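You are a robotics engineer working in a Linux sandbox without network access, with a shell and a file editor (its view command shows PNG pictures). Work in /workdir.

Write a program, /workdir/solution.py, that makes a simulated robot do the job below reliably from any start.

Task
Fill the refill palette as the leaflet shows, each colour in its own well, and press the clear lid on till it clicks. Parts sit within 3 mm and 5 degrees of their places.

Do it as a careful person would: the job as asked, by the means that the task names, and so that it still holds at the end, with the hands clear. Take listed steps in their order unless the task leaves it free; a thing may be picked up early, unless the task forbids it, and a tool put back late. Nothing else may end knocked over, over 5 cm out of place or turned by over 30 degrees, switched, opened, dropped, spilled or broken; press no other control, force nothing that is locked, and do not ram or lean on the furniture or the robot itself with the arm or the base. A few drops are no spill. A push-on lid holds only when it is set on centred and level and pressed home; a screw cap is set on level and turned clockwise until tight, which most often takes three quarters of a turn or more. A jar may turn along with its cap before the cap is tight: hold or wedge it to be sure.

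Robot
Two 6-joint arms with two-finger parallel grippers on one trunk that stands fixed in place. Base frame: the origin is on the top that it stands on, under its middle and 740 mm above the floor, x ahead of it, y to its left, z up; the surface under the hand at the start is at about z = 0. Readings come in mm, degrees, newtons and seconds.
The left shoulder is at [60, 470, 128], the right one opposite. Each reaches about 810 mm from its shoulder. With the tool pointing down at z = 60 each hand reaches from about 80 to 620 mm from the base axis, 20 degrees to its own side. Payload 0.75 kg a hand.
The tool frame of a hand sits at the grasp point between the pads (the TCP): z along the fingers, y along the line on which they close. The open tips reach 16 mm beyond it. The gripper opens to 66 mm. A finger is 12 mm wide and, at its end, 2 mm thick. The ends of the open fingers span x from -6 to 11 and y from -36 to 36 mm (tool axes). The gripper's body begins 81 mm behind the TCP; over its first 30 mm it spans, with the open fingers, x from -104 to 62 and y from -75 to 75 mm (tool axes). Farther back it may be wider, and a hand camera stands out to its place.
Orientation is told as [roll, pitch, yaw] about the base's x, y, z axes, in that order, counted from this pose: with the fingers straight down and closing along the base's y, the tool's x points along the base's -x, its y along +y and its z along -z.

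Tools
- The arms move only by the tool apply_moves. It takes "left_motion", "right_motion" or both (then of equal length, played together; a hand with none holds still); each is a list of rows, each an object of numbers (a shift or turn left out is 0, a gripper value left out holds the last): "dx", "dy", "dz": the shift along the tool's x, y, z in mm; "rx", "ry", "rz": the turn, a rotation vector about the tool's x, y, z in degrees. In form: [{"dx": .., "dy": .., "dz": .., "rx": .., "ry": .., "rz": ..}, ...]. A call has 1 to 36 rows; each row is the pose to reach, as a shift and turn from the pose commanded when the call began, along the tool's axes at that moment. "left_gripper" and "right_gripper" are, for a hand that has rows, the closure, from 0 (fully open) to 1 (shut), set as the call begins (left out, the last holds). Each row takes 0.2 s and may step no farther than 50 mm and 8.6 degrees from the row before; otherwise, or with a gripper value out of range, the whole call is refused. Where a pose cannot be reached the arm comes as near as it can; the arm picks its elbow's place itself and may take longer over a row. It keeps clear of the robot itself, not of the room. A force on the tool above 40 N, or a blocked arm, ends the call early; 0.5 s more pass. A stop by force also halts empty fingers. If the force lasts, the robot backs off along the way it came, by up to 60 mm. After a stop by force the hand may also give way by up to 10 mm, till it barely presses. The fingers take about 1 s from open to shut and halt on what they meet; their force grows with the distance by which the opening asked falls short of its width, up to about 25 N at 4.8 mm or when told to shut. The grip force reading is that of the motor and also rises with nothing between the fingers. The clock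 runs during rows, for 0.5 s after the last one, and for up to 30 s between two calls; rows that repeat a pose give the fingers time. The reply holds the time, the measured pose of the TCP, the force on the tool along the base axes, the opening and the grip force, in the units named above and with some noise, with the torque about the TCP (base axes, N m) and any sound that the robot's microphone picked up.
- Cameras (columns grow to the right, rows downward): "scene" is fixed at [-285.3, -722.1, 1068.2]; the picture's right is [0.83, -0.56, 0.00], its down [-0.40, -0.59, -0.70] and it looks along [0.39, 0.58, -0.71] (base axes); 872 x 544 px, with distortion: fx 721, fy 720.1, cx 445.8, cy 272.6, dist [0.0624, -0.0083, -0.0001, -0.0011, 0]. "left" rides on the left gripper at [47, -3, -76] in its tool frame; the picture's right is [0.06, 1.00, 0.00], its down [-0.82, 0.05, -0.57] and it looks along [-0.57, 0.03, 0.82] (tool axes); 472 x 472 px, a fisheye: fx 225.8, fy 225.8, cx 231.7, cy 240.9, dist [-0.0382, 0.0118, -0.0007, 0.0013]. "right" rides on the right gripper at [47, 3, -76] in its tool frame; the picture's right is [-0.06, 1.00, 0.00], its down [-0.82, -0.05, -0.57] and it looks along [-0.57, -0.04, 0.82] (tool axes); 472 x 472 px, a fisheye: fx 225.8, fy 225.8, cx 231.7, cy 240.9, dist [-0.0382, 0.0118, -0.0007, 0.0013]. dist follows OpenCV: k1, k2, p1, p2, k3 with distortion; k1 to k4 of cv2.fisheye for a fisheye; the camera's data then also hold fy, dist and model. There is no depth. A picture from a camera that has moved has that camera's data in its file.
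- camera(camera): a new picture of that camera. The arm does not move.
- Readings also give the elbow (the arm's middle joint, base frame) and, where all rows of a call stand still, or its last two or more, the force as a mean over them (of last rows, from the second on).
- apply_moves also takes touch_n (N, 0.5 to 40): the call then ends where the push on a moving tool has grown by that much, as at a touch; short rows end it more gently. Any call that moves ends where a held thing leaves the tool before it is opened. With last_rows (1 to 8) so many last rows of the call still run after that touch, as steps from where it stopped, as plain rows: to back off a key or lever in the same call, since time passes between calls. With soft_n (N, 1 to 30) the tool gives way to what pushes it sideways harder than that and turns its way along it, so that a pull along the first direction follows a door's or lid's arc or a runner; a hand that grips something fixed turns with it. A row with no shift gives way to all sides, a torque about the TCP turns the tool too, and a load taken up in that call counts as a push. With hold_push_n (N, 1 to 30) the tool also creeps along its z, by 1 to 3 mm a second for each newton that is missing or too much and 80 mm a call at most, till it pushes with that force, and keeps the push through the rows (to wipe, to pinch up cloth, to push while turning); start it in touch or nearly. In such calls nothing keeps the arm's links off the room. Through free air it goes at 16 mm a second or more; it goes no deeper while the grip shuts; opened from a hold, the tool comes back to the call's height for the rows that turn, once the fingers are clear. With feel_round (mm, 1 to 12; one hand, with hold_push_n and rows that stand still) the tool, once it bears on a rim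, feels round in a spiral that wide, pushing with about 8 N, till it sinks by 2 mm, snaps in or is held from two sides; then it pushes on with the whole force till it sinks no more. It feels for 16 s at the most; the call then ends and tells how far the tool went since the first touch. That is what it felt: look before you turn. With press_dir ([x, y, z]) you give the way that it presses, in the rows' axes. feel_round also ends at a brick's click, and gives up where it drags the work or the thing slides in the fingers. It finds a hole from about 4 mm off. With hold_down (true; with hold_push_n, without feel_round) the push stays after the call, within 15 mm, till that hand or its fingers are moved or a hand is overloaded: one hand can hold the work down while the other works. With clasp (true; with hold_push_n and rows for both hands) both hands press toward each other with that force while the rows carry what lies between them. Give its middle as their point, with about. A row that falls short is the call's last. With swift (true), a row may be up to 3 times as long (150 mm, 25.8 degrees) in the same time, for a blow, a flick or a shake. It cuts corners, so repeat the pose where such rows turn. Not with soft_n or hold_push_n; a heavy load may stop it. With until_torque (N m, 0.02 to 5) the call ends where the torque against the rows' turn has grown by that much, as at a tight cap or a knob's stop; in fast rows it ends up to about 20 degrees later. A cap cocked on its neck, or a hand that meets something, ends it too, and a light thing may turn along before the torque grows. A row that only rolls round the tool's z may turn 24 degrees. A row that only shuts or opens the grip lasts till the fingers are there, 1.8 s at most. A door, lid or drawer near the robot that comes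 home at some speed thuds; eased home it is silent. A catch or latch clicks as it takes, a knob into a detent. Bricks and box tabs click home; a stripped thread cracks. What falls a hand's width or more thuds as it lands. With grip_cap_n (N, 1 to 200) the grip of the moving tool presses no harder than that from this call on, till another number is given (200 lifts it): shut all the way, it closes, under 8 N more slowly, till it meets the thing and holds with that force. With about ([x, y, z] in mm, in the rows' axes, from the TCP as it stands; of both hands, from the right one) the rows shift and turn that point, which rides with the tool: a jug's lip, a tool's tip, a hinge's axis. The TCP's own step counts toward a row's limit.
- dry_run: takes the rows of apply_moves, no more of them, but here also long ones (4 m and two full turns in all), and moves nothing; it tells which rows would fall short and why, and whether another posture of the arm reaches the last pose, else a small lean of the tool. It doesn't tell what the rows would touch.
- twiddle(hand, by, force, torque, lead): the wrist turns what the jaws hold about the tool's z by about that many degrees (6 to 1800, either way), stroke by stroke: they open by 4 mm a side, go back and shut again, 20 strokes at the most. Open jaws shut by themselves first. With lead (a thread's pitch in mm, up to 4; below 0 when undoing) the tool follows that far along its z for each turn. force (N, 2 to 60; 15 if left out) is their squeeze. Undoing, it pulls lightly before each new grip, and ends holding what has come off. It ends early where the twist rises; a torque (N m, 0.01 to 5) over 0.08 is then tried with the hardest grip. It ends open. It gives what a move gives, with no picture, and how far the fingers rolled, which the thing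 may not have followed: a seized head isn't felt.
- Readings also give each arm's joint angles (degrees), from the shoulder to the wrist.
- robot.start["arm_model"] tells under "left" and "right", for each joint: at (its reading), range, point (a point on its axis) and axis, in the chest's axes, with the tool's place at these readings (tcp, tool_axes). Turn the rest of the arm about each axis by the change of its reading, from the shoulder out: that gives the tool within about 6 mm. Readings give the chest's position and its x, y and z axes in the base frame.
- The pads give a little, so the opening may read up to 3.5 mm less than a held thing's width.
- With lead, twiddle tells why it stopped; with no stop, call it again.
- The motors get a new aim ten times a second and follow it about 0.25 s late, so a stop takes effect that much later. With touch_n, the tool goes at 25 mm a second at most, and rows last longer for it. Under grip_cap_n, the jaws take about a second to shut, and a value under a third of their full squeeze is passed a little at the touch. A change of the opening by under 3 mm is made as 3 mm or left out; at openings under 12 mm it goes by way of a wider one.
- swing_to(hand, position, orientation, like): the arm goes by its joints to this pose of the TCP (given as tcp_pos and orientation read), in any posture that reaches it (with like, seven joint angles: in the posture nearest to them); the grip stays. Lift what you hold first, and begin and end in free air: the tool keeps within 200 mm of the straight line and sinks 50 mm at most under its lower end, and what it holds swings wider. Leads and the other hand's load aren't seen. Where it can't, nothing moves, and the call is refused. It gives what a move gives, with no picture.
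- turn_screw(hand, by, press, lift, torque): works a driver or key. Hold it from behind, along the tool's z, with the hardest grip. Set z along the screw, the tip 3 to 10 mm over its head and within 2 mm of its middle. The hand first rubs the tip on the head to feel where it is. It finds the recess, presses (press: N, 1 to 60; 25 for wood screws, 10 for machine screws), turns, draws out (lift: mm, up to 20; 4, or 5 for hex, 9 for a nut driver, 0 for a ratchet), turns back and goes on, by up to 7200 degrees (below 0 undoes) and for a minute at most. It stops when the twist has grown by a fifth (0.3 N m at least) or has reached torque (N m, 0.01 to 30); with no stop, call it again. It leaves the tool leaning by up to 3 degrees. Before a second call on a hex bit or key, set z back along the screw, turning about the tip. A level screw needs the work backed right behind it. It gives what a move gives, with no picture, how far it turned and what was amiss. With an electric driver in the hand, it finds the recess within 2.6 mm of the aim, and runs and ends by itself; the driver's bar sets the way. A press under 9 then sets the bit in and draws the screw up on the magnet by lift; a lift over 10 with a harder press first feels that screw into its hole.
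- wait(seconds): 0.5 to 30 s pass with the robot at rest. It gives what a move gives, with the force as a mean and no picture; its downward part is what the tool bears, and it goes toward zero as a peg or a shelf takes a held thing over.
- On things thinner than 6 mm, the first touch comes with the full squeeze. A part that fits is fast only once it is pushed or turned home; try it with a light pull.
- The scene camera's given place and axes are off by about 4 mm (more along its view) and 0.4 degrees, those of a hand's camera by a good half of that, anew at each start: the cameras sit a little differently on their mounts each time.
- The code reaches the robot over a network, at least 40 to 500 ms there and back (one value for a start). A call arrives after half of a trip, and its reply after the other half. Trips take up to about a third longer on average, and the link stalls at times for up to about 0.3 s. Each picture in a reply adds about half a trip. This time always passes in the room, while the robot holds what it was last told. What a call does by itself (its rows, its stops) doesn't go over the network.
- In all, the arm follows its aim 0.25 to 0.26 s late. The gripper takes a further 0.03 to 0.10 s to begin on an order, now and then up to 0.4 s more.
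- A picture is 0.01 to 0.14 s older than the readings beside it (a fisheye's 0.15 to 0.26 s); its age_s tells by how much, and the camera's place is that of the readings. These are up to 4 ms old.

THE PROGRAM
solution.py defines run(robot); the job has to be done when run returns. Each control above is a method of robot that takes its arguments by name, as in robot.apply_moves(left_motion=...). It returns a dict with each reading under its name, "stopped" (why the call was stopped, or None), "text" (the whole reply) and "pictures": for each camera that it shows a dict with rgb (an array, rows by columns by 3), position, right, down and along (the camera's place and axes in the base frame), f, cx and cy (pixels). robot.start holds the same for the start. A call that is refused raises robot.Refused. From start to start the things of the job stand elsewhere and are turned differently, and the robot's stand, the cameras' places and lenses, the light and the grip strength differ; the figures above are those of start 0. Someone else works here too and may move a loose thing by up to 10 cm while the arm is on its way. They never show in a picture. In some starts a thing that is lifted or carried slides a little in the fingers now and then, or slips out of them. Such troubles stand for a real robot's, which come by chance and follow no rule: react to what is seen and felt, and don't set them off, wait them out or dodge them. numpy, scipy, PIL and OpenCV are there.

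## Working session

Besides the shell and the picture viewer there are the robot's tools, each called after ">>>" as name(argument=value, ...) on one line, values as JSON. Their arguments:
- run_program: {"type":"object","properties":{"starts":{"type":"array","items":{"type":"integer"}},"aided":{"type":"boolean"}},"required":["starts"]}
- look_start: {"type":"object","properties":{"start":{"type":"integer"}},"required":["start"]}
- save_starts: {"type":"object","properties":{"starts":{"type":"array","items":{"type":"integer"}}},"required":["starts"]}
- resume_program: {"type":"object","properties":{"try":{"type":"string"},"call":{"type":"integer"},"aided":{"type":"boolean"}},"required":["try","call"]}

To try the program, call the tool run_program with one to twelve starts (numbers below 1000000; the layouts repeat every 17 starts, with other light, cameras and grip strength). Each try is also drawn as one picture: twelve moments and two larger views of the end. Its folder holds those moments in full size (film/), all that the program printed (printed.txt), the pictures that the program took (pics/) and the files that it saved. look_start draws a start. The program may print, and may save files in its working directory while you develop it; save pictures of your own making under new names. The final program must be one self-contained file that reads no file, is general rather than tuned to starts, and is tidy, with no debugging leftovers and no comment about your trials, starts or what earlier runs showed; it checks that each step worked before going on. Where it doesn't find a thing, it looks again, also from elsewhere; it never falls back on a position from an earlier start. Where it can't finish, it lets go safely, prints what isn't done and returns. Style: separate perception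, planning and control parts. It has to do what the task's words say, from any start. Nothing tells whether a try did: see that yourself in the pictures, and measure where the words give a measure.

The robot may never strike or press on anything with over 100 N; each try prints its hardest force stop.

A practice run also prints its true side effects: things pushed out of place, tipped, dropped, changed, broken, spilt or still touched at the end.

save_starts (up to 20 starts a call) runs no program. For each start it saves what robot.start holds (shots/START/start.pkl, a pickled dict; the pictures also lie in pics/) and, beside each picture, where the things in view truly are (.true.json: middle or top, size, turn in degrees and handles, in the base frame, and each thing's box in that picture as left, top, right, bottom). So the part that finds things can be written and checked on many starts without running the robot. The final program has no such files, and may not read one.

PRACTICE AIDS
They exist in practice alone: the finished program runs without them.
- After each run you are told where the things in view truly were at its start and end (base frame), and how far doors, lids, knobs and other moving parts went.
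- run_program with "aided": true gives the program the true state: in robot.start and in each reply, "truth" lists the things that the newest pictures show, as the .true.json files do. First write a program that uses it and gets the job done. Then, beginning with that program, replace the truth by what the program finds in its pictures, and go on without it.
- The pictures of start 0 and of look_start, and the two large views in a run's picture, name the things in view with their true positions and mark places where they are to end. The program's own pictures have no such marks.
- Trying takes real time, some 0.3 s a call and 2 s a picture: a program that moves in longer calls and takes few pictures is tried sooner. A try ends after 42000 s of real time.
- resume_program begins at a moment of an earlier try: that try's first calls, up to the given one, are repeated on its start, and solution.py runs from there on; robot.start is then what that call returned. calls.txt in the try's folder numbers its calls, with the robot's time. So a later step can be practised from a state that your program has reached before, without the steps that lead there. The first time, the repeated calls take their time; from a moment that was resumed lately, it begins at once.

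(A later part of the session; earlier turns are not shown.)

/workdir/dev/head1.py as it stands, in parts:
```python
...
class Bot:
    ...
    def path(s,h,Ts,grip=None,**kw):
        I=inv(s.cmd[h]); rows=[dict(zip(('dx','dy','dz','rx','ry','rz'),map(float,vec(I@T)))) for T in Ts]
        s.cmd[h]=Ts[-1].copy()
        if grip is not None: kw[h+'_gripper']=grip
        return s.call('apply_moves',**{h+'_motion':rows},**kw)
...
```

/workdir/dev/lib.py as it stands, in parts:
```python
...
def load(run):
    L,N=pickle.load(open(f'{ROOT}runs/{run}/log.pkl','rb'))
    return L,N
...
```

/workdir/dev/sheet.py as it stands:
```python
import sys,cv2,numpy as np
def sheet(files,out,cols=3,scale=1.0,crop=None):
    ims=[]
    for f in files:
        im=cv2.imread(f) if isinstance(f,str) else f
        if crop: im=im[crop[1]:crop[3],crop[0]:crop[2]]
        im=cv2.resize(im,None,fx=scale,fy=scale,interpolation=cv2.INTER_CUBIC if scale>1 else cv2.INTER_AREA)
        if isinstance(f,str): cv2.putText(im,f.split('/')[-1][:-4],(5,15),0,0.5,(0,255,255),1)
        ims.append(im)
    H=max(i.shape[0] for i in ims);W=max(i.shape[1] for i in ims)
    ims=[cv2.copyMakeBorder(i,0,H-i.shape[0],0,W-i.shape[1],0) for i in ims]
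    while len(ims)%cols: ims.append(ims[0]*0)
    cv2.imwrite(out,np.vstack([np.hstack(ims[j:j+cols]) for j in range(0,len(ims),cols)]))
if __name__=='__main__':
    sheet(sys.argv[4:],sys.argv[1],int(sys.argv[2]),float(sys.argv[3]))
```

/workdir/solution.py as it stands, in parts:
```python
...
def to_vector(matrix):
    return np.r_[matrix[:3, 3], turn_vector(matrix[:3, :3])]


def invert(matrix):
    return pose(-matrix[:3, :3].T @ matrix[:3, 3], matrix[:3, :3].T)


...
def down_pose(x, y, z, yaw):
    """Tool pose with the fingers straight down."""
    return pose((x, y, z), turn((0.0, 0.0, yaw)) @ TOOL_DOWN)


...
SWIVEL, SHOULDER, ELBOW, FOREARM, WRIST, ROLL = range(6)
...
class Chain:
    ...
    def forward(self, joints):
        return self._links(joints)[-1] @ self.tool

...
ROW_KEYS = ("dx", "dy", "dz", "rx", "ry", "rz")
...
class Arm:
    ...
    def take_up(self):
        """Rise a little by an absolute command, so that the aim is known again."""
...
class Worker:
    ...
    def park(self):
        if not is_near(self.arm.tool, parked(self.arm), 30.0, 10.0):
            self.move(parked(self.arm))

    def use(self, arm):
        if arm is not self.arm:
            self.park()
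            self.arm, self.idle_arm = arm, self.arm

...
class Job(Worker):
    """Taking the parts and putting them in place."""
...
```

```bash
cd /workdir; cat src/p7*
```

```text
# ======================================================================================
# The job
# ======================================================================================

WORK_AREA = ((20.0, 440.0), (-400.0, 480.0))
LEAFLET_AREA = ((330.0, 560.0), (-150.0, 260.0))
SHARED_AREA = ((80.0, 400.0), (-130.0, 130.0))
ATTEMPTS = 7
HOVER_HEIGHT = 16.0        # of the fingertips over their place on the part
SIGHT_HEIGHT = 27.0        # of a carried part over its seat
NUDGES = ((0.0, 0.0), (0.0, 0.0), (1.2, 0.0), (-1.2, 0.0), (0.0, 1.0), (0.0, -1.0))
PRESS_FORCES = (6.0, 12.0, 17.0, 22.0, 27.0, 32.0, 37.0)


class Unfinished(Exception):
    """Something can't be done, however often it is tried."""


class Worker:
    """Both arms, one at work while the other is parked, and the search for the things."""

    def __init__(self, robot):
        self.robot = robot
        self.scene = Scene()
        self.arm, self.idle_arm = Arm(robot, "right"), Arm(robot, "left")
        self.load = None

    def move(self, goal, opening=None):
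        step = 42.0 if self.load is None else 30.0
        self.arm.travel(*route(self.scene, self.arm.tool, goal, self.load), step=step, opening=opening)

    def park(self):
        if not is_near(self.arm.tool, parked(self.arm), 30.0, 10.0):
            self.move(parked(self.arm))

    def use(self, arm):
        if arm is not self.arm:
            self.park()
            self.arm, self.idle_arm = arm, self.arm

    def overview(self):
        self.park()
        picture = self.robot.camera(camera="scene")["pictures"]["scene"]
        return View(picture, told_place(picture), [])

    def views_from(self, poses_for):
        """Pictures from these poses of the arm at work and then, unless it holds something, of the other."""
        for arm in (self.arm, self.idle_arm) if self.load is None else (self.arm,):
            for tool in poses_for(arm, self.scene):
                self.use(arm)
                self.move(tool)
                yield arm.look()

    def survey(self):
        """Note roughly where everything lies."""
        scene, view = self.scene, self.overview()
        palette = search_palette(view, WORK_AREA, scene.contents(), ON_TABLE)
        scene.palette = None if palette is None else levelled(palette.pose, 0.0)
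        self.study_leaflet(view)
        lid = search_part(view, CLEAR_LID, WORK_AREA, LID_REST, lambda guess: not scene.behind_leaflet(guess))
        scene.lid.pose = None if lid is None else levelled(at_height(view, LID, lid.pose, LID_REST), LID_REST)
        for part in scene.refills:
            matches = part_matches(view, part.kind, WORK_AREA, TRAY_FLOOR / 2, 6)
            part.pose = next((guess for score, guess in matches if score > 0.3 and scene.in_the_open(guess)), None)

    def study_leaflet(self, view):
        """Give each refill its well, if the view shows which that is."""
        leaflet = search_leaflet(view, LEAFLET_AREA)
        if leaflet is not None:
            self.scene.leaflet = leaflet.pose
            wells = dict(zip(read_leaflet(view, leaflet.pose) or (), WELLS))
            for part in self.scene.refills:
                part.well = wells.get(part.kind)

    def wanted(self):
        """The refills that the leaflet shows, in the order of their wells."""
        return [part for well in WELLS for part in self.scene.refills if part.well is well]

    def read_leaflet(self):
        for _ in range(2):
            views = self.views_from(reading_views)
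            while not self.wanted() and (view := next(views, None)) is not None:
                self.study_leaflet(view)
        if not self.wanted():
            raise Unfinished("the leaflet can't be read")

    def find_palette(self):
        for view in self.views_from(lookouts):
            fit = search_palette(view, about(view.eye, 260.0), self.scene.contents(), ANYHOW)
            if fit is not None:
                self.scene.palette = levelled(fit.pose, 0.0)
                return
        raise Unfinished("the palette can't be found")

    def calibrate(self, arm):
        """Learn where this arm's camera and fingers truly are, by looking at the palette."""
        scene, camera_found = self.scene, False
        for _ in range(3):
            if scene.palette is None:
                self.find_palette()
            self.use(arm)
            anchor = scene.palette
            for tool in palette_views(arm, scene):
                self.move(tool, FULL_OPENING)
                camera_found = camera_found or arm.find_camera()
                fit = search_palette(arm.look(), about(scene.palette[:3, 3], 230.0), scene.contents(), ANYHOW)
                if fit is not None:
                    scene.palette = arm.calibration.add(arm.joints, fit, anchor)
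            if len(arm.calibration.sightings) >= 3:
                return
            scene.palette = None
        raise Unfinished(f"the {arm.hand} hand's camera doesn't show the palette well")

    def sight_palette(self, view, but=None):
        fit = follow_palette(view, self.scene.palette, self.scene.contents(but))
        if fit is not None:
            self.scene.palette = fit.pose
        return fit is not None

    def spot(self, view, part, area):
        """The part's pose in the area, in the open or else on top of something; None if it doesn't show."""
        scene = self.scene
        if part is scene.lid:
            fit = search_part(view, part.kind, area, LID_REST, lambda guess: not scene.behind_leaflet(guess))
            return None if fit is None else levelled(fit.pose, fit.pose[2, 3])
        for floor, allowed in ((TRAY_FLOOR, scene.in_the_open), (PALETTE_HEIGHT - 3.0, scene.on_palette),
                               (LID_REST + LID_DEPTH, lambda guess: scene.on_lid(guess) and not scene.at_knob(guess))):
            fit = search_part(view, part.kind, area, floor, allowed)
            if fit is not None:
                floor = 0.0 if stands_on_wood(view, part.kind.shape, fit.pose) else floor
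                return levelled(at_height(view, part.kind.shape, fit.pose, floor), floor)
        return None

    def spot_neighbours(self, view, part):
        for other in self.scene.refills:
            if other is not part and other.seat is None:
                fit = search_part(view, other.kind, about(part.pose[:3, 3], 85.0), TRAY_FLOOR, self.scene.in_the_open)
                if fit is not None:
                    other.pose = levelled(at_height(view, other.kind.shape, fit.pose, TRAY_FLOOR), TRAY_FLOOR)

    def hints(self, part):
        """Places where the part may lie: where it was last seen, then where a search from elsewhere finds it."""
        if part.pose is not None:
            yield part.pose
            self.move(lookout_over(self.arm, self.scene, self.arm.tool[:3, 3], yaw_of(self.arm.tool)))
            view = self.arm.look()
            yield self.spot(view, part, about(view.eye, 220.0))
        for view in self.views_from(lookouts):
            yield self.spot(view, part, about(view.eye, 220.0))
        for score, guess in part_matches(self.overview(), part.kind, WORK_AREA, TRAY_FLOOR, 3):
            yield guess if score > 0.2 else None

    def locate(self, part):
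        """Bring a hand's camera straight over the part. Gives the place from which it was seen."""
        for hint in self.hints(part):
            for _ in range(3):
                part.pose = hint
                plan = None if hint is None else plan_taking((self.arm, self.idle_arm), self.scene, part)
                if plan is None:
                    break
                arm, held, placed = plan
                self.use(arm)
                self.move(look_pose(placed @ invert(held)), part.kind.shape.grip_width + 2 * APPROACH_GAP)
                view = arm.look()
                hint = self.spot(view, part, about(placed[:3, 3], 140.0))
                if hint is not None and is_near(hint, placed, 22.0, 360.0):
                    part.pose = hint
                    self.spot_neighbours(view, part)
                    return view.eye
        part.pose = None
        raise Unfinished(f"the {part.kind.name} can't be found within reach")


class Job(Worker):
    """Taking the parts and putting them in place."""

    def holding(self):
        return -4.0 < self.arm.opening - self.load.part.kind.shape.grip_width < 1.5

    def pick_up(self, part):
        first_eye, arm, shape = self.locate(part), self.arm, part.kind.shape
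        plan = plan_taking((arm,), self.scene, part)
        if plan is None:
            raise Setback("it lies out of this arm's reach")
        _, held, placed = plan
        self.move(raised(placed @ invert(held), HOVER_HEIGHT))
        view = arm.look()
        fit = track_part(view, part.kind, placed, LYING, (9, 6, 4, 2, 2))
        if fit is None:
            raise Setback("it no longer lies where it was seen")
        part.pose = resting_pose(view, shape, fit.pose, first_eye, placed)
        grasp = part.pose @ invert(held)
        arm.travel(raised(grasp, 4.0))
        arm.settle(grasp, FINGERTIP, 1.2, 2.0, 4.0)
        depth = apply(grasp, FINGERTIP)[2]
        if arm.sink(FINGERTIP, depth, 0.8) > depth + 2.5:
            part.blocked += (yaw_of(grasp),)
            raise Setback("the fingers don't get down beside it")
        self.load = Load(part, pose(apply(invert(arm.tool), part.pose[:3, 3]) * (1, 0, 1), held[:3, :3]), part.pose)
        arm.grip(0.0)
        if not self.holding() or not self.sight_load(arm.look(), arm.height_of(self.load.base)):
            raise Setback("the fingers didn't close on it")
        arm.travel(raised(arm.tool, CARRY_HEIGHT))

    def sight_load(self, view, height=None):
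        """Measure how the part sits in the fingers, which centre it and square it up unless they hold it by a knob."""
        load, tool, shape = self.load, self.arm.tool, self.load.part.kind.shape
        expected = tool @ load.held
        fit = track_held(view, load.part.kind, expected)
        if fit is None:
            return False
        seen = nearest_alike(fit.pose, expected, shape)
        seen = at_height(view, shape, seen, height_after_slide(view, shape, seen, expected) if height is None else height)
        twist = yaw_of(invert(expected) @ seen) if shape is LID else 0.0
        load.held = pose(apply(invert(tool), seen[:3, 3]) * (1, 0, 1), load.held[:3, :3] @ turn((0.0, 0.0, twist)))
        return True

    def sight_both(self, height=None):
        """Measure the carried part, at this height if that is known, and the palette below it in one picture."""
        if not self.holding():
            raise Setback("it slipped out of the fingers")
        view, shape = self.arm.look(), self.load.part.kind.shape
        self.sight_load(view, height)
        if shape is not LID:
            view = view.without(apply(self.arm.tool @ self.load.held, outline(shape)))
        if not self.sight_palette(view):
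            self.find_palette()

    def line_up(self, nudge):
        """Come to rest with the part just over its well. Gives its pose when seated; None if out of reach."""
        arm, load, shape = self.arm, self.load, self.load.part.kind.shape
        twist = min(5.0, 22.0 / shape.half[0]) if shape.period else 5.0
        seat = last_goal = None
        for _ in range(9):
            target = None if seat is None else self.scene.palette @ seat @ pose((*nudge, 0.0))
            if target is None or not is_near(arm.tool @ load.held, target, 6.0, 6.0):
                seat, last_goal = plan_placing(arm, self.scene, load.part, load.held), None
                if seat is None:
                    return None
                self.move(raised(self.scene.palette @ seat @ invert(load.held), SIGHT_HEIGHT))
            else:
                goal = target @ invert(load.held)
                if arm.tool[2, 3] > goal[2, 3] + shape.seat_depth + 9.0:
                    arm.travel(raised(goal, shape.seat_depth + 6.0))
                arm.settle(raised(goal, shape.seat_depth - 1.0), load.base, 0.5, twist, 6.0)
                if shape is LID or (last_goal is not None and is_near(goal, last_goal, 1.5, 3 * twist)):
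                    return target
                last_goal = goal
            self.sight_both()
        raise Setback("it can't be lined up with its place")

    def lower_refill(self, target):
        """Whether the refill went into its well. If it stands on the rim, that tells how deep it hangs."""
        arm, base = self.arm, self.load.base
        rim = target[2, 3] + self.load.part.kind.shape.seat_depth
        lowest = arm.sink(base, rim - 3.5, 1.3)
        if lowest < rim - 1.7:
            arm.sink(base, target[2, 3] - 0.5, 1.0)
            return True
        self.sight_both(rim + arm.height_of(base) - lowest)
        return False

    def press_lid(self, target):
        """Whether the lid went over the palette's rim and is fast."""
        arm, seat = self.arm, target[2, 3]
        arm.clicked = False
        if arm.sink(self.load.base, seat + 1.0, 1.5) < seat + LID.seat_depth - 1.0 or arm.clicked:
            arm.press(PRESS_FORCES)
            if arm.clicked or self.lid_holds():
                self.scene.lid.seat = well_pose(LID_WELL)
        return self.scene.lid.seat is not None

    def lid_holds(self):
        """Lift the lid a little. If the palette comes with it, it is fast, and is set down again."""
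        arm, scene, pressed = self.arm, self.scene, self.arm.tool
        arm.travel(raised(pressed, 14.0))
        view, carried = arm.look(), arm.tool @ invert(pressed) @ scene.palette
        fit = best_palette(track_palette(view, guess, scene.contents(), LYING) for guess in (scene.palette, carried))
        if fit is None or fit.pose[2, 3] < carried[2, 3] / 2:
            return False
        arm.sink(self.load.base, apply(pressed, self.load.base)[2], 0.8)
        return True

    def release(self):
        load, arm = self.load, self.arm
        load.part.pose = arm.tool @ load.held
        load.part.pose = levelled(load.part.pose, load.part.pose[2, 3])
        arm.grip(load.part.kind.shape.grip_width + 2 * RELEASE_GAP)
        self.load = None
        arm.travel(raised(arm.tool, HOVER_HEIGHT + 4.0))

    def set_down(self, spot):
        tool = spot @ invert(self.load.held)
        self.move(raised(tool, 9.0))
        self.arm.sink(self.load.base, spot[2, 3] - 1.0, 0.8)
        self.release()

    def hand_over(self):
        """Set the load down where the other arm can take it."""
        arm = self.arm
        for x in (190.0, 320.0):
            self.move(lookout_over(arm, self.scene, (x, 0.0), 0.0))
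            spot = plan_handover(arm, self.idle_arm, self.scene, self.load, bare_table(arm.look(), SHARED_AREA))
            if spot is not None:
                self.set_down(spot)
                return
        raise Setback("its place is out of reach and there is no room to hand it over")

    def check_seated(self, part):
        """Look at a refill that was just let go from two sides, to see that it lies flat in its well."""
        arm, shape, sights = self.arm, part.kind.shape, []
        let_go = raised(arm.tool, -HOVER_HEIGHT)
        for tool in (None, within_reach(arm, look_pose(let_go))):
            if tool is not None:
                arm.travel(tool)
            view = arm.look()
            fit = track_part(view, part.kind, part.pose, LYING) if self.sight_palette(view, part.well) else None
            if fit is None:
                raise Setback("it doesn't show in its well")
            sights.append((apply(invert(self.scene.palette), view.eye), invert(self.scene.palette) @ fit.pose))
        seen = crossing(sights, shape)
        seat = nearest_alike(well_pose(part.well), seen, shape)
        if not is_near(levelled(seen, 0.0), seat, 2.8, 4.5) or seen[2, 3] > seat[2, 3] + shape.seat_depth / 2 + 0.5:
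            raise Setback("it doesn't lie flat in its well")
        part.seat = levelled(seen, seat[2, 3])

    def put_in_place(self, part):
        """One attempt. Gives whether the part is in place, as it isn't when it had to be handed over."""
        self.pick_up(part)
        for nudge in NUDGES:
            target = self.line_up(nudge)
            if target is None:
                self.hand_over()
                return False
            if self.press_lid(target) if part is self.scene.lid else self.lower_refill(target):
                self.release()
                if part is not self.scene.lid:
                    self.check_seated(part)
                return True
        raise Setback("it doesn't go in")

    def recover(self):
        """Get the hand clear, with whatever it still holds put back."""
        self.arm.take_up()
        if self.load is not None and self.load.part.seat is None and self.holding():
            self.set_down(self.load.origin)
        elif self.load is not None:
            self.release()

    def retry(self, what, step):
        """Repeat a step till it gives anything but False."""
        reason = None
        for _ in range(ATTEMPTS):
            try:
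                if reason is not None:
                    self.recover()
                    reason = None
                if step() is not False:
                    return
            except (Setback, self.robot.Refused) as setback:
                reason = setback
                print(f"Setback with {what}: {reason}.")
        raise Unfinished(f"{what} took too many attempts")

    def check_all(self):
        """Forget the seats of refills that no longer show in them."""
        missing = [part for part in self.wanted() if part.seat is not None]
        for tool in palette_views(self.arm, self.scene):
            self.move(tool)
            view = self.arm.look()
            if self.sight_palette(view):
                missing = [part for part in missing if not shows_at(view, part.kind, self.scene.palette @ part.seat)]
            if not missing:
                break
        for part in missing:
            part.pose, part.seat = self.scene.palette @ part.seat, None

    def clear_away(self):
        self.recover()
        self.park()

    def prepare(self):
        self.idle_arm.take_up()
        self.arm.take_up()
        self.use(self.idle_arm)
        self.survey()
        for arm in (self.idle_arm, self.arm):
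            if len(arm.calibration.sightings) < 3:
                self.calibrate(arm)
        self.read_leaflet()
        if self.scene.lid.pose is None:
            self.locate(self.scene.lid)

    def fill(self):
        """Put in all the refills that can be put in. Gives what stood in the way of the others."""
        troubles = {}
        for _ in range(3):
            for part in self.wanted():
                if part.seat is None and part not in troubles:
                    try:
                        self.retry(f"the {part.kind.name}", lambda: self.put_in_place(part))
                    except Unfinished as trouble:
                        troubles[part] = str(trouble)
                        self.retry("letting go", self.recover)
            self.retry("the check of the wells", self.check_all)
            if all(part.seat is not None or part in troubles for part in self.wanted()):
                break
        return [troubles.get(part, f"the {part.kind.name} doesn't stay in its well")
                for part in self.wanted() if part.seat is None]

    def finish(self):
        """One attempt at the lid, once the wells are seen to be filled."""
        if self.scene.lid.seat is not None:
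            return True
        troubles = self.fill()
        if troubles:
            raise Unfinished("; ".join(troubles) + "; so the lid is left off")
        return self.put_in_place(self.scene.lid)

    def do(self):
        self.retry("the first look round", self.prepare)
        self.retry("the lid", self.finish)


def run(robot):
    job = Job(robot)
    try:
        job.do()
        print("The palette is filled and its lid is on.")
    except Unfinished as trouble:
        print(f"Not done: {trouble}.")
    try:
        job.retry("clearing the hands away", job.clear_away)
    except Unfinished as trouble:
        print(f"Not done: {trouble}.")
```

```bash
cd /workdir; cat dev/sm.py; cat dev/tr.py; cat dev/ov.py; cat dev/lib.py; cat dev/ed.py; ls dev; cat runs/016_start6/printed.txt
```

```text
"""sm.py run [from to] [-v]: the notes of a practice run."""
import sys;sys.path.insert(0,'/workdir/dev')
from lib import *
def P(T): return 'None' if T is None else '(%.1f %.1f %.1f y%.1f t%.1f)'%(*T[:3,3],yaw_of(T),tilt_of(T))
def F(f): return 'None' if f is None else P(f['pose'])+' n%d s%.2f'%(f['count'],f['support'])
def line(L,i,tag,d):
    t=L[i][2].get('time_s',0)
    if tag=='track_part': s=d['part']+' '+P(d['guess'])+' -> '+F(d['fit'])
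    elif tag=='search_part': s=d['part']+' floor %.0f '%d['floor']+F(d['fit'])
    elif tag=='follow_palette': s=F(d['fit'])
    elif tag in('crossing','resting_pose'): s=P(d['pose'])
    elif tag=='look': s=d['hand']+' '+P(d['tool'])+' op %.1f'%d['opening']
    elif tag=='sink': s='left %.1f at %s calls %d'%(d['left'],d['at'],d['calls'])
    elif tag=='settle': s='calls %d'%d['calls']
    elif tag=='press': s='click %s %s calls %d'%(d['click'],P(d['tool']),d['calls'])
    elif tag=='calibrate': s='%s off %s lift %.1f n %d pal %s'%(d['hand'],d['off'],d['lift'],d['n'],P(d['pal']))
    elif tag=='survey': s='pal %s lid %s read %d missing %s'%(P(d['pal']),P(d['lid']),d['read'],[k for k,v in d['hints'].items() if v is None])
    elif tag=='pick_up': s='%s %s held %s op %.1f calls %d'%(d['part'],d['hand'],P(d['held']),d['opening'],d['calls'])
    elif tag=='line_up': s='%s held %s calls %d'%(P(d['target']),P(d['held']),d['calls'])
    elif tag=='check_seated': s='off %s yaw %.1f'%((d['seat'][:3,3]-d['well'][:3,3]),wrap(yaw_of(d['seat']),90))
    else: s=str({k:(P(v) if isinstance(v,np.ndarray) and v.shape==(4,4) else v) for k,v in d.items()})
    return '%4d %5.0f %s %s'%(i,t,tag,s)
if __name__=='__main__':
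    a=[x for x in sys.argv[1:] if x[0]!='-'];L,N=load(a[0]);lo,hi=(int(a[1]),int(a[2])) if len(a)>2 else (0,1e9)
    quiet=() if '-v' in sys.argv else ('track_part','search_part','look','follow_palette','resting_pose','find_camera')+(('settle','sink','line_up','crossing','pick_up') if '-q' in sys.argv else ())
    for i,tag,d in N:
        if lo<=i<=hi and tag not in quiet: print(line(L,i,tag,d))
"""tr.py run from to: the tool, call by call, in the calibrated frame."""
import sys;sys.path.insert(0,'/workdir/dev')
from lib import *
from sm import P,line
class R: pass
def arms(L,N):
    r=R();r.start=dict(L[0][2]);r.start['pictures']={h:picture(L,0,h) for h in ('left','right')}
    A={h:Arm(r,h) for h in ('left','right')}
    for i,t,d in N:
        if t=='calibrate': A[d['hand']].calibration.offsets=d['off'];A[d['hand']].calibration.lift=d['lift']
    return A
if __name__=='__main__':
    L,N=load(sys.argv[1]);A=arms(L,N)
    for rg in sys.argv[2:]:
        lo,hi=map(int,rg.split('-'));last=None
        held=([d['held'] for i,t,d in N if t in('pick_up','line_up') and i<=hi and i<=lo+3] or [pose(FINGERTIP)])[-1]
        for i in range(lo,hi+1):
            name,kw,rep=L[i]
            if name=='camera': print(i,'cam');continue
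            h='left' if 'left_motion' in kw or kw.get('hand')=='left' else 'right';a=A[h];a._read(rep)
            T=a.tool;tv=turn_vector(T[:3,:3]@down_pose(0,0,0,yaw_of(T))[:3,:3].T)
            print(i,'pt',apply(T,held[:3,3]),'yaw %.1f'%yaw_of(T),'lean',tv[:2].round(1),'dq',(a.joints-last if last is not None else a.joints).round(2),'F',rep[h+'_force'],rep['stopped'] or '',len(kw.get(h+'_motion',[])),rep.get('heard') or '')
            last=a.joints
        print()
"""ov.py run call...: the part fits of these pictures, drawn."""
import sys;sys.path.insert(0,'/workdir/dev')
from lib import *
L,N=load(sys.argv[1]);ims=[]
opt=dict(a[1:].split('=') for a in sys.argv[2:] if a[0]=='-');z=int(opt.get('z',3));crop=int(opt.get('c',75))
for c in [int(a) for a in sys.argv[2:] if a[0]!='-']:
    d=[d for i,t,d in N if i==c and t=='look'][0];v=V(L,c,d)
    tp=[d for i,t,d in N if i==c and t=='track_part'];fp=[d for i,t,d in N if i==c and t=='follow_palette' and d['fit']]
    if 'pal' in opt and fp:
        T=fp[-1]['fit']['pose'];im=overlay(v,T,palette_edges(apply(invert(T),v.eye),WELLS,[]),z,None)
    elif tp and 'raw' not in opt:
        good=[d for d in tp if d['fit']];d=good[0] if good else tp[0]
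        im=part_overlay(v,kind(d['part']),d['fit']['pose'] if d['fit'] else d['guess'],z,crop)
    else: im=cv2.resize(show(v),None,fx=z,fy=z,interpolation=cv2.INTER_CUBIC)
    cv2.putText(im,str(c),(5,20),0,.6,(0,255,255),2);ims.append(im)
n=int(opt.get('n',3));h=max(i.shape[0] for i in ims);w=max(i.shape[1] for i in ims)
ims=[cv2.copyMakeBorder(i,0,h-i.shape[0],0,w-i.shape[1],0) for i in ims];ims+=[np.zeros_like(ims[0])]*(-len(ims)%n)
cv2.imwrite('/tmp/a.png',np.vstack([np.hstack(ims[i:i+n]) for i in range(0,len(ims),n)]))
"""Loads the program's parts (without the job) for offline work."""
import glob,pickle,json,sys,os
import numpy as np, cv2
np.set_printoptions(precision=2,suppress=True,linewidth=200)
ROOT='/workdir/'
for f in sorted(glob.glob(ROOT+'src/p*.py')): exec(compile(open(f).read(),f,'exec'))
from sheet import sheet
def tool_read(rep,h): return pose(rep[h+'_tcp_pos'],Rotation.from_euler('xyz',rep[h+'_orientation'],degrees=True).as_matrix()@TOOL_DOWN)
def show(view,g=0.7,k=200): return (np.clip(view.image*np.array([1.18,1,.76])*k/255*0.8,0,1)**g*255).astype(np.uint8)[...,::-1].copy()
def dots(im,px,col=(0,255,0),z=1,o=(0,0),r=1):
    for a in px:
        if np.all(np.abs(a)<5000): cv2.circle(im,tuple(int(x) for x in ((a-o+.5)*z-.5)*16),int(16*r),col,-1,cv2.LINE_AA,4)
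def shots(s): return pickle.load(open(f'{ROOT}shots/{s}/start.pkl','rb'))
def truths(s):
    T={}
    for c in ('scene','left','right'):
        for t in json.load(open(f'{ROOT}shots/{s}/pics/000_{c}.true.json'))['things']: T[t['name']]=t
    return T
def load(run):
    L,N=pickle.load(open(f'{ROOT}runs/{run}/log.pkl','rb'))
    return L,N
def picture(L,i,h=None):
    P=L[i][2]['pictures'];p=dict(P[h] if h else next(iter(P.values())));p['rgb']=cv2.imdecode(p['rgb'],1);return p
def tru(rep,name):
    for t in rep['truth']:
        if name in t['name']: return t
def overlay(v,T,model,z=1,crop=None):
    im=show(v)
    if z!=1: im=cv2.resize(im,None,fx=z,fy=z,interpolation=cv2.INTER_CUBIC)
    P=[]
    for e in model:
        e=e.moved(T);f,a,iv,g=find_edges(v,e,2);px=v.project(e.points);ok=g&(np.abs(((px-f)*a).sum(1))<.7)
        dots(im,px[ok],(0,255,0),z);dots(im,px[iv&~ok],(0,0,255),z);P.append(px)
    if crop:
        c=(np.vstack(P).mean(0)*z).astype(int);r=int(crop*z);im=cv2.copyMakeBorder(im,r,r,r,r,0)[max(c[1],0):max(c[1],0)+2*r,max(c[0],0):max(c[0],0)+2*r]
    return im
def kind(n): return CLEAR_LID if 'lid' in n else [k for k in REFILLS if k.name.split()[-1][:5] in n and k.name.split()[0][:4] in n][0]
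_TB={}
def V(L,i,d):
    h=next(iter(L[i][2]['pictures']));key=(id(L),len(L),h)
    if key not in _TB:
        _TB[key]=[]
        for j in [j for j,l in enumerate(L) if l[0]=='camera' and h in l[2]['pictures']][:4]: p=picture(L,j);View(p,told_place(p),_TB[key])
    return View(picture(L,i),d['place'],_TB[key],d['mount'],d['opening'])
def SV(p): return View(p,told_place(p),[])
def part_overlay(v,k,T,z=3,crop=70): return overlay(v,T,lid_edges() if k.shape is LID else face_edges(apply(invert(T),v.eye),k.shape),z,crop)
def edit(p,*pairs):
    p='/workdir/src/'+[f for f in __import__('os').listdir('/workdir/src') if f.startswith(p)][0];s=open(p).read()
    for a,b in zip(pairs[::2],pairs[1::2]):
        assert s.count(a)==1,(p,s.count(a),a)
        s=s.replace(a,b)
    open(p,'w').write(s)
def between(p,first,last):
    p='/workdir/src/'+[f for f in __import__('os').listdir('/workdir/src') if f.startswith(p)][0];s=open(p).read()
    i=s.index(first);return s[i:s.index(last,i+1)] if last else s[i:]
base0.py
base1.py
build.sh
cam0.py
ctl0.py
ed.py
head1.py
j1.py
j2.py
j3.py
j4.py
j5.py
kin0.py
lib.py
nd.py
ov.py
plot.py
sheet.py
sm.py
t1.py
t10.py
t2.pkl
t2.py
t3.py
t4.py
t5.py
t6.py
t7.py
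t8.py
t9.py
tr.py
u1.py
u2.pkl
u2.py
u3.py
u4.py
u5.py
u6.py
u7.py
u8.py
v1.py
v2.py
v3.py
v4.py
v5.py
v6.py
v7.py
v8.py
v9.py
w1.py
w2.py
w3.py
wrap.py
x1.py
x10.py
x11.py
x2.py
x3.py
x4.py
x5.py
x6.py
x7.py
x8.py
x9.py
Setback with the cream eyeshadow: the left arm fell short.
Setback with the cream eyeshadow: the left arm fell short.
Setback with the cream eyeshadow: the left arm fell short.
Setback with the cream eyeshadow: the left arm fell short.
Setback with the cream eyeshadow: the left arm fell short.
Setback with the cream eyeshadow: the left arm fell short.
Setback with the cream eyeshadow: the left arm fell short.
Not done: the cream eyeshadow took too many attempts; so the lid is left off.
calls 356 pics 106 real 638 cpu 52
```

```bash
cd /workdir; python3 dev/sm.py 016_start6 -q | head -60; ls runs/016_start6; python3 - <<'P'
import sys;sys.path.insert(0,'dev')
from lib import *
L,N=load('016_start6')
rec=[i for i,t,d in N if t=='recover']
print(rec)
for i in range(rec[0]-4,rec[1]+1):
    n,kw,rep=L[i]
    print(i,n,len(kw.get('left_motion',[])),rep.get('left_tcp_pos'),rep.get('left_orientation'),rep.get('left_joint angles'),rep.get('stopped'))
print(L[rec[0]][2]['text'])
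print(L[0][2]['arm_model']['left'])
P
```

```text
   4     0 survey pal (290.4 61.8 0.0 y-93.0 t0.0) lid None read 10 missing ['lip gloss']
  13     0 calibrate right off [-0.61 -0.3  -0.03  3.61 -0.9   0.7 ] lift 1.3 n 4 pal (293.2 69.9 0.0 y-92.9 t0.0)
  23     0 calibrate left off [-0.56 -0.19  0.06  0.73  0.3   1.56] lift -0.4 n 4 pal (294.6 65.6 0.0 y-93.1 t0.0)
  40     0 put_in_place {'part': 'cream eyeshadow'}
  42   119 recover {}
  43   120 put_in_place {'part': 'cream eyeshadow'}
  48   126 recover {}
  49   127 put_in_place {'part': 'cream eyeshadow'}
  52   131 recover {}
  53   132 put_in_place {'part': 'cream eyeshadow'}
  58   137 recover {}
  59   138 put_in_place {'part': 'cream eyeshadow'}
  62   142 recover {}
  63   143 put_in_place {'part': 'cream eyeshadow'}
  66   147 recover {}
  67   148 put_in_place {'part': 'cream eyeshadow'}
  72   154 recover {}
  73   155 put_in_place {'part': 'gold eyeshadow'}
 102     0 check_seated off [0.31 0.3  0.  ] yaw 30.1
 102     0 put_in_place {'part': 'brown eyeshadow'}
 126     0 check_seated off [-0.53 -0.04  0.  ] yaw -10.1
 126     0 put_in_place {'part': 'teal eyeshadow'}
 151     0 check_seated off [-0.26 -0.17  0.  ] yaw -0.2
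 151     0 put_in_place {'part': 'purple eyeshadow'}
 177     0 check_seated off [-0.44 -0.3   0.  ] yaw -0.6
 177     0 put_in_place {'part': 'black eyeshadow'}
 213     0 check_seated off [-0.45 -0.18  0.  ] yaw -40.1
 213     0 put_in_place {'part': 'pink blusher'}
 240     0 check_seated off [-0.45 -0.6   0.  ] yaw -0.0
 240     0 put_in_place {'part': 'orange blusher'}
 274     0 check_seated off [-0.4  -0.48  0.  ] yaw 0.3
 274     0 put_in_place {'part': 'brush'}
 297     0 check_seated off [-0.84 -0.02  0.  ] yaw 0.0
 297     0 put_in_place {'part': 'lip gloss'}
 347     0 check_seated off [ 1.06 -0.27  0.  ] yaw -0.0
 353     0 recover {}
calls.txt
film
film.png
log.pkl
pics
printed.txt
solution.py
[42, 48, 52, 58, 62, 66, 72, 353]
38 camera 0 None None None None
39 apply_moves 0 [332.4, 470.5, 223.8] [0.8, 0.3, -2.2] [0.5, -16.2, 0.0, 108.0, -0.8, 88.5, -1.7] None
40 camera 0 None None None None
41 apply_moves 0 [332.4, 470.4, 224.1] [0.8, 0.2, -2.2] [0.5, -16.3, 0.0, 108.0, -0.8, 88.5, -1.7] None
42 apply_moves 14 [140.9, 341.8, 87.1] [0.7, -0.2, -2.2] [58.4, -34.4, 0.0, 148.5, -0.6, 66.4, 56.4] None
43 swing_to 0 [140.5, 342.6, 90.8] [1.1, 0.0, -2.3] [58.4, -34.6, 0.0, 147.8, -0.6, 67.8, 56.3] None
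44 apply_moves 4 [116.0, 324.7, 71.4] [0.4, -0.6, -2.6] [69.8, -31.8, 0.0, 150.3, -0.7, 61.7, 67.4] None
45 camera 0 None None None None
46 apply_moves 6 [88.2, 327.3, 62.6] [-0.3, -0.5, -2.3] [79.4, -33.6, 0.0, 153.3, -0.5, 59.9, 77.3] None
47 camera 0 None None None None
48 apply_moves 4 [93.5, 328.5, 60.2] [-0.1, -0.5, -2.4] [77.3, -33.2, 0.0, 153.5, -0.5, 59.4, 75.1] None
time_s: 119.3
left_tcp_pos: [140.9, 341.8, 87.1]
left_orientation: [0.7, -0.2, -2.2]
left_force: [0.3, -0.9, 1.9]
left_wrist_torque: [0.12, 0.1, 0.0]
left_opening: 36.0
left_finger_force: 0.1
left_joint angles: [58.4, -34.4, 0.0, 148.5, -0.6, 66.4, 56.4]
left_elbow: [-2.8, 572.8, 409.0]
left hand out of reach, approached as far as the arm can: row 10 (row 10: the arm would meet the robot's body; short by 13.0 mm and 0.0 degrees)
right_tcp_pos: [326.6, -480.1, 224.1]
right_orientation: [-3.9, 1.0, 1.6]
right_force: [-1.3, 0.5, -0.6]
right_wrist_torque: [0.03, -0.05, -0.02]
right_opening: 32.0
right_finger_force: 0.0
right_joint angles: [0.7, -16.9, 0.0, 108.6, -3.9, 89.2, -0.9]
right_elbow: [29.9, -469.9, 432.0]
left joints allow a turn about the tool's z of: [230.0, -110.0]
chest position: [0.0, -0.1, 128.1]
chest axes: [[1.0, 0.0, 0.0], [0.0, 1.0, 0.0], [0.0, 0.0, 1.0]]
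{'at': [4.79, -16.81, 0.0, 88.0, 0.01, 109.34, 4.85], 'range': [[-175.0, 175.0], [-104.0, 70.0], [0.0, 0.0], [2.0, 178.0], [-175.0, 175.0], [-105.0, 126.0], [-175.0, 175.0]], 'point': [[60.0, 470.0, -48.0], [60.0, 470.0, 0.0], [60.0, 470.0, 0.0], [30.4, 472.5, 304.4], [219.0, 456.7, 368.9], [313.4, 448.8, 401.2], [312.4, 448.8, 296.4]], 'axis': [[0.0, 0.0, -1.0], [0.0835, 0.9965, 0.0], [0.0, 0.0, 0.0], [0.0835, 0.9965, 0.0], [-0.9433, 0.0791, -0.3224], [0.0836, 0.9965, -0.0002], [0.0094, -0.0006, 1.0]], 'slides': [False, False, False, False, False, False, False], 'tcp': [311.6, 448.9, 201.4], 'tool_axes': [[-1.0, -0.0018, 0.0086], [-0.0018, 1.0, 0.0006], [-0.0086, 0.0006, -1.0]]}
```

```bash
cd /workdir; grep -l dry_run dev/*.py; grep -h -B12 -A12 dry_run $(grep -l dry_run dev/*.py | head -2) | head -90; python3 - <<'P'
import sys;sys.path.insert(0,'dev')
from lib import *
L,N=load('016_start6')
for i in range(42,73):
    n,kw,rep=L[i]
    s=[l for l in rep.get('text','').split('\n') if 'reach' in l]
    print(i,n,rep.get('left_tcp_pos'),rep.get('left_orientation'),s)
import glob
for r in sorted(glob.glob('runs/01[3-6]*')):
    L,N=load(r[5:])
    for i,(n,kw,rep) in enumerate(L):
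        s=[l for l in rep.get('text','').split('\n') if 'reach' in l]
        if s and 'start6' not in r:
            h='left' if 'left' in s[0] else 'right';print(r,i,rep.get(h+'_tcp_pos'),rep.get(h+'_orientation'),s)
P
```

```text
42 apply_moves [140.9, 341.8, 87.1] [0.7, -0.2, -2.2] ["left hand out of reach, approached as far as the arm can: row 10 (row 10: the arm would meet the robot's body; short by 13.0 mm and 0.0 degrees)"]
43 swing_to [140.5, 342.6, 90.8] [1.1, 0.0, -2.3] []
44 apply_moves [116.0, 324.7, 71.4] [0.4, -0.6, -2.6] []
45 camera None None []
46 apply_moves [88.2, 327.3, 62.6] [-0.3, -0.5, -2.3] ["left hand out of reach, approached as far as the arm can: row 2 (row 2: the arm would meet the robot's body; short by 18.0 mm and 0.0 degrees)"]
47 camera None None []
48 apply_moves [93.5, 328.5, 60.2] [-0.1, -0.5, -2.4] ["left hand out of reach, approached as far as the arm can: row 2 (row 2: the arm would meet the robot's body; short by 16.0 mm and 0.0 degrees)"]
49 swing_to [93.4, 329.7, 63.5] [0.3, -0.4, -2.3] []
50 apply_moves [118.1, 331.3, 66.0] [0.8, -0.5, -2.7] []
51 camera None None []
52 apply_moves [94.0, 329.7, 60.8] [-0.2, -0.6, -2.7] ["left hand out of reach, approached as far as the arm can: row 2 (row 2: the arm would meet the robot's body; short by 23.0 mm and 0.0 degrees)"]
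53 swing_to [94.0, 331.1, 64.5] [0.1, -0.5, -2.8] []
54 apply_moves [118.9, 331.1, 68.6] [0.7, -0.6, -2.7] []
55 camera None None []
56 apply_moves [91.4, 329.5, 63.0] [-0.2, -0.6, -2.8] ["left hand out of reach, approached as far as the arm can: row 2 (row 2: the arm would meet the robot's body; short by 20.0 mm and 0.0 degrees)"]
57 camera None None []
58 apply_moves [97.2, 332.5, 59.5] [0.0, -0.5, -2.8] ["left hand out of reach, approached as far as the arm can: row 2 (row 2: the arm would meet the robot's body; short by 16.0 mm and 0.0 degrees)"]
59 swing_to [96.8, 333.8, 62.7] [0.5, -0.4, -2.8] []
60 apply_moves [118.3, 331.3, 66.0] [0.5, -0.7, -2.7] []
61 camera None None []
62 apply_moves [91.9, 329.7, 61.6] [-0.5, -0.7, -2.7] ["left hand out of reach, approached as far as the arm can: row 2 (row 2: the arm would meet the robot's body; short by 21.0 mm and 0.0 degrees)"]
63 swing_to [91.9, 330.7, 64.8] [-0.3, -0.6, -2.8] []
64 apply_moves [118.7, 331.6, 68.3] [0.5, -0.7, -2.5] []
65 camera None None []
66 apply_moves [92.1, 330.1, 63.0] [-0.5, -0.7, -2.5] ["left hand out of reach, approached as far as the arm can: row 2 (row 2: the arm would meet the robot's body; short by 22.0 mm and 0.0 degrees)"]
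67 swing_to [92.1, 331.7, 66.2] [-0.2, -0.7, -2.6] []
68 apply_moves [119.4, 331.3, 68.3] [0.6, -0.4, -2.6] []
69 camera None None []
70 apply_moves [90.7, 330.0, 62.8] [-0.2, -0.7, -2.6] ["left hand out of reach, approached as far as the arm can: row 2 (row 2: the arm would meet the robot's body; short by 19.0 mm and 0.0 degrees)"]
71 camera None None []
72 apply_moves [97.2, 331.8, 60.3] [0.0, -0.6, -2.6] ["left hand out of reach, approached as far as the arm can: row 2 (row 2: the arm would meet the robot's body; short by 18.0 mm and 0.0 degrees)"]
```

View /workdir/runs/016_start6/film.png

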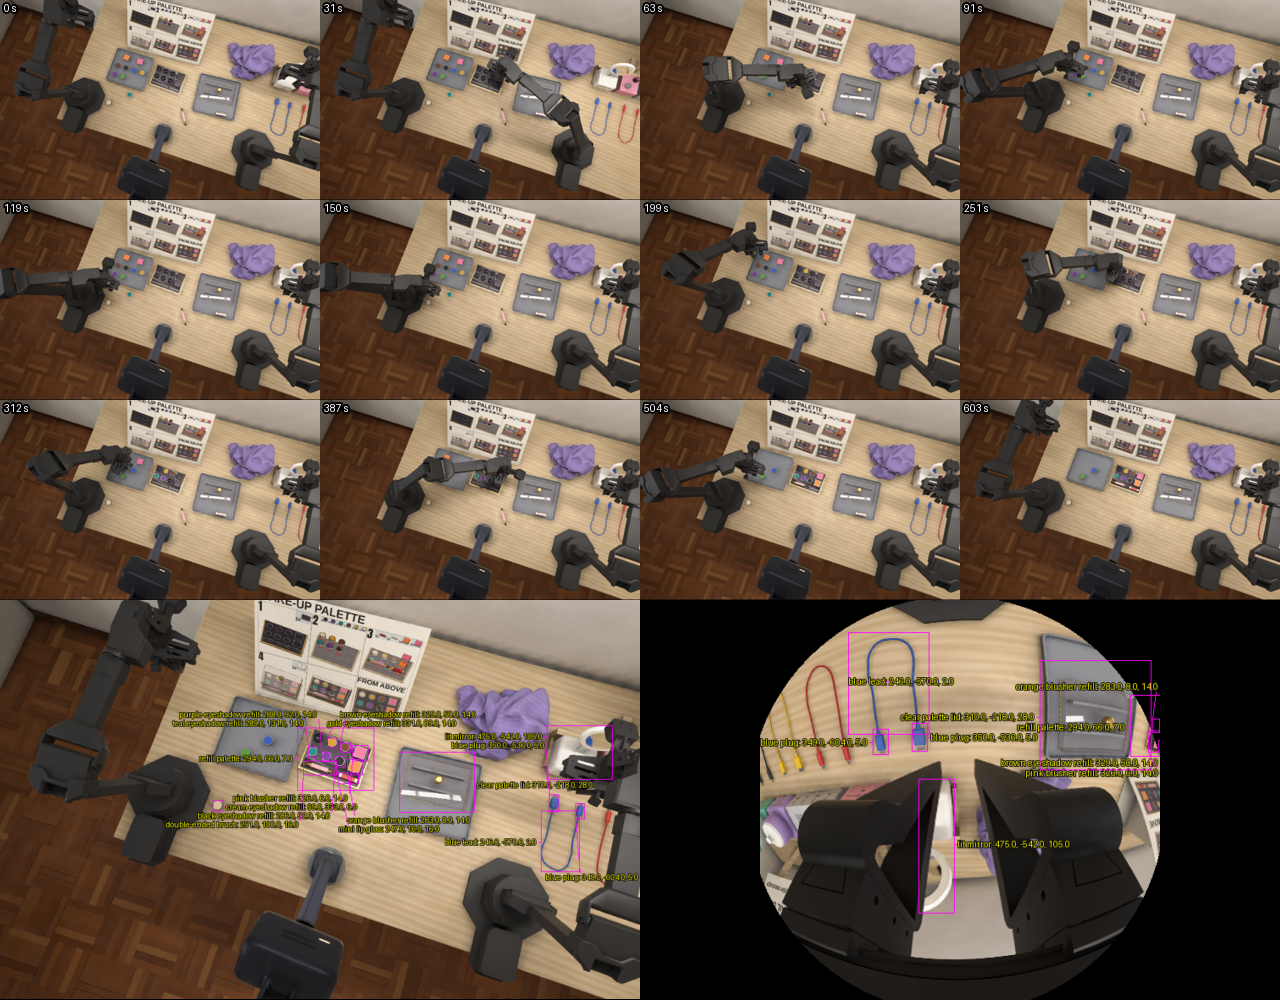

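```bash
cd /workdir; cat > dev/y1.py <<'P'
def run(robot):
    import pickle
    job=Job(robot);job.idle_arm.take_up();job.arm.take_up();job.use(job.idle_arm);job.park()
    arm=job.arm;print(arm.hand)
    S=arm.chain.points[SHOULDER];out=[]
    def rows(poses):
        o=invert(arm.chain.forward(arm.aim))
        return [dict(zip(ROW_KEYS,to_vector(o@p).tolist())) for p in poses]
    first=True
    for b in (-90,-45):
      for z in (22,65,125):
        for rel in range(-150,151,30):
            ps=[down_pose(S[0]+r*np.cos(np.radians(b)),S[1]+r*np.sin(np.radians(b)),z,b+rel) for r in np.arange(230,89,-5)]
            pre=[down_pose(S[0]+260*np.cos(np.radians(b)),S[1]+260*np.sin(np.radians(b)),150,b)]
            try:
                rep=robot.dry_run(left_motion=rows(pre+ps))
            except Exception as e:
                rep={'text':'EXC '+str(e)}
            if first: print({k:v for k,v in rep.items()});first=False
            out.append((b,z,rel,rep))
    pickle.dump(out,open('dry.pkl','wb'))
P
for f in src/p*.py dev/y1.py; do cat $f; echo; echo; done > solution.py
```

```text
(no output)
```

>>> run_program(starts=[6], aided=true)

```text
start 6: the program ran to its end; ended at 20 s after 69 calls; force stops 0; side effects: none; picture: runs/017_start6/film.png
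truly, at the start (base frame, mm): refill palette middle [294.0, 65.0, 7.0], turned -93.0 degrees; cream eyeshadow refill middle [69.0, 333.0, 6.0], turned -91.0 degrees; gold eyeshadow refill middle [283.0, 213.0, 10.0], turned -90.0 degrees; brown eyeshadow refill middle [283.0, 357.0, 10.0], turned -90.0 degrees; teal eyeshadow refill middle [145.0, 240.0, 6.0], turned 171.0 degrees; purple eyeshadow refill middle [229.0, 357.0, 10.0], turned -90.0 degrees; black eyeshadow refill middle [283.0, 309.0, 10.0], turned -90.0 degrees; pink blusher refill middle [342.0, 245.0, 10.0], turned -86.0 degrees; orange blusher refill middle [342.0, 325.0, 10.0], turned -95.0 degrees; double-ended brush middle [117.0, -79.0, 6.0], turned 30.0 degrees; mini lip gloss middle [190.0, -265.0, 10.0], turned 97.0 degrees; clear palette lid middle [310.0, -218.0, 28.0], turned -87.0 degrees; lit mirror middle [475.0, -542.0, 105.0], turned -90.0 degrees; blue plug middle [350.0, -536.0, 5.0], turned -90.0 degrees; purple pyjama top middle [528.0, -353.0, 44.0], its own corners (two of the hem, then the upper outer ends) [[622.0, -345.0, 4.0], [518.0, -371.0, 2.0], [609.0, -224.0, 12.0], [597.0, -412.0, 1.0]], the middle of its top edge [418.0, -321.0, 4.0], 12% lying open; blue plug middle [349.0, -604.0, 5.0], turned -90.0 degrees
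truly, at the end (base frame, mm): refill palette middle [294.0, 65.0, 7.0], turned -93.0 degrees; cream eyeshadow refill middle [69.0, 333.0, 6.0], turned -91.0 degrees; gold eyeshadow refill middle [283.0, 213.0, 10.0], turned -90.0 degrees; brown eyeshadow refill middle [283.0, 357.0, 10.0], turned -90.0 degrees; teal eyeshadow refill middle [145.0, 240.0, 6.0], turned 171.0 degrees; purple eyeshadow refill middle [229.0, 357.0, 10.0], turned -90.0 degrees; black eyeshadow refill middle [283.0, 309.0, 10.0], turned -90.0 degrees; pink blusher refill middle [342.0, 245.0, 10.0], turned -86.0 degrees; orange blusher refill middle [342.0, 325.0, 10.0], turned -95.0 degrees; double-ended brush middle [117.0, -79.0, 6.0], turned 30.0 degrees; mini lip gloss middle [190.0, -265.0, 10.0], turned 97.0 degrees; clear palette lid middle [310.0, -218.0, 28.0], turned -87.0 degrees; blue plug middle [350.0, -536.0, 5.0], turned -90.0 degrees; lit mirror middle [475.0, -542.0, 105.0], turned -90.0 degrees; blue lead middle [246.0, -570.0, 2.0]; blue plug middle [349.0, -604.0, 5.0], turned -90.0 degrees
8, 29, 30 (row 2: joint 6 at its end (1 is at the shoulder); short by 21.0 mm and 34.0 degrees; no clear posture reaches the last pose from here)', 'truth': [{'name': 'refill palette', 'centre': [294.0, 65.0, 7.0], 'size': [180.0, 126.0, 14.0], 'yaw': -93.0, 'tilt': 0, 'foot_top_z': [0.0, 14.0]}, {'name': 'cream eyeshadow refill', 'centre': [69.0, 333.0, 6.0], 'size': [26.0, 26.0, 13.0], 'yaw': -91.0, 'tilt': 0, 'foot_top_z': [0.0, 13.0]}, {'name': 'gold eyeshadow refill', 'centre': [283.0, 213.0, 10.0], 'size': [26.0, 26.0, 13.0], 'yaw': -90.0, 'tilt': 0, 'foot_top_z': [4.0, 17.0]}, {'name': 'brown eyeshadow refill', 'centre': [283.0, 357.0, 10.0], 'size': [26.0, 26.0, 13.0], 'yaw':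 -90.0, 'tilt': 0, 'foot_top_z': [4.0, 17.0]}, {'name': 'teal eyeshadow refill', 'centre': [145.0, 240.0, 6.0], 'size': [26.0, 26.0, 13.0], 'yaw': 171.0, 'tilt': 0, 'foot_top_z': [0.0, 13.0]}, {'name': 'purple eyeshadow refill', 'centre': [229.0, 357.0, 10.0], 'size': [26.0, 26.0, 13.0], 'yaw': -90.0, 'tilt': 0, 'foot_top_z': [4.0, 17.0]}, {'name': 'black eyeshadow refill', 'centre': [283.0, 309.0, 10.0], 'size': [26.0, 26.0, 13.0], 'yaw': -90.0, 'tilt': 0, 'foot_top_z': [4.0, 17.0]}, {'name': 'pink blusher refill', 'centre': [342.0, 245.0, 10.0], 'size': [32.0, 32.0, 13.0], 'yaw': -86.0, 'tilt': 0, 'foot_top_z': [4.0, 17.0]}, {'name': 'orange blusher refill', 'centre': [342.0, 325.0, 10.0], 'size': [32.0, 32.0, 13.0], 'yaw': -95.0, 'tilt': 0, 'foot_top_z': [4.0, 17.0]}, {'name': 'double-ended brush', 'centre': [117.0, -79.0, 6.0], 'size': [96.0, 12.0, 12.0], 'yaw': 30.0, 'tilt': 0, 'foot_top_z': [0.0, 12.0]}, {'name': 'mini lip gloss', 'centre': [190.0, -265.0, 10.0], 'size': [54.0, 12.0, 12.0], 'yaw': 97.0, 'tilt': 0, 'foot_top_z': [4.0, 16.0]}, {'name': 'clear palette lid', 'centre': [310.0, -218.0, 28.0], 'size': [178.0, 124.0, 39.0], 'yaw': -87.0, 'tilt': 0, 'foot_top_z': [8.0, 47.0]}, {'name': 'blue plug', 'centre': [350.0, -536.0, 5.0], 'size': [18.0, 10.0, 45.0], 'yaw': -90.0, 'tilt': 90, 'foot_top_z': [0.0, 10.0]}, {'name': 'lit mirror', 'centre': [475.0, -542.0, 105.0], 'size': [98.0, 100.0, 209.0], 'yaw': -90.0, 'tilt': 0, 'foot_top_z': [0.0, 209.0]}, {'name': 'blue lead', 'centre': [246.0, -570.0, 2.0], 'corners': [[190.0, -543.0, 2.0], [185.0, -596.0, 2.0], [330.0, -604.0, 4.0], [330.0, -536.0, 5.0]], 'top_z': 5.0}, {'name': 'blue plug', 'centre': [349.0, -604.0, 5.0], 'size': [14.0, 9.0, 42.0], 'yaw': -90.0, 'tilt': 90, 'foot_top_z': [0.0, 9.0]}], 'pictures':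 {}}
```

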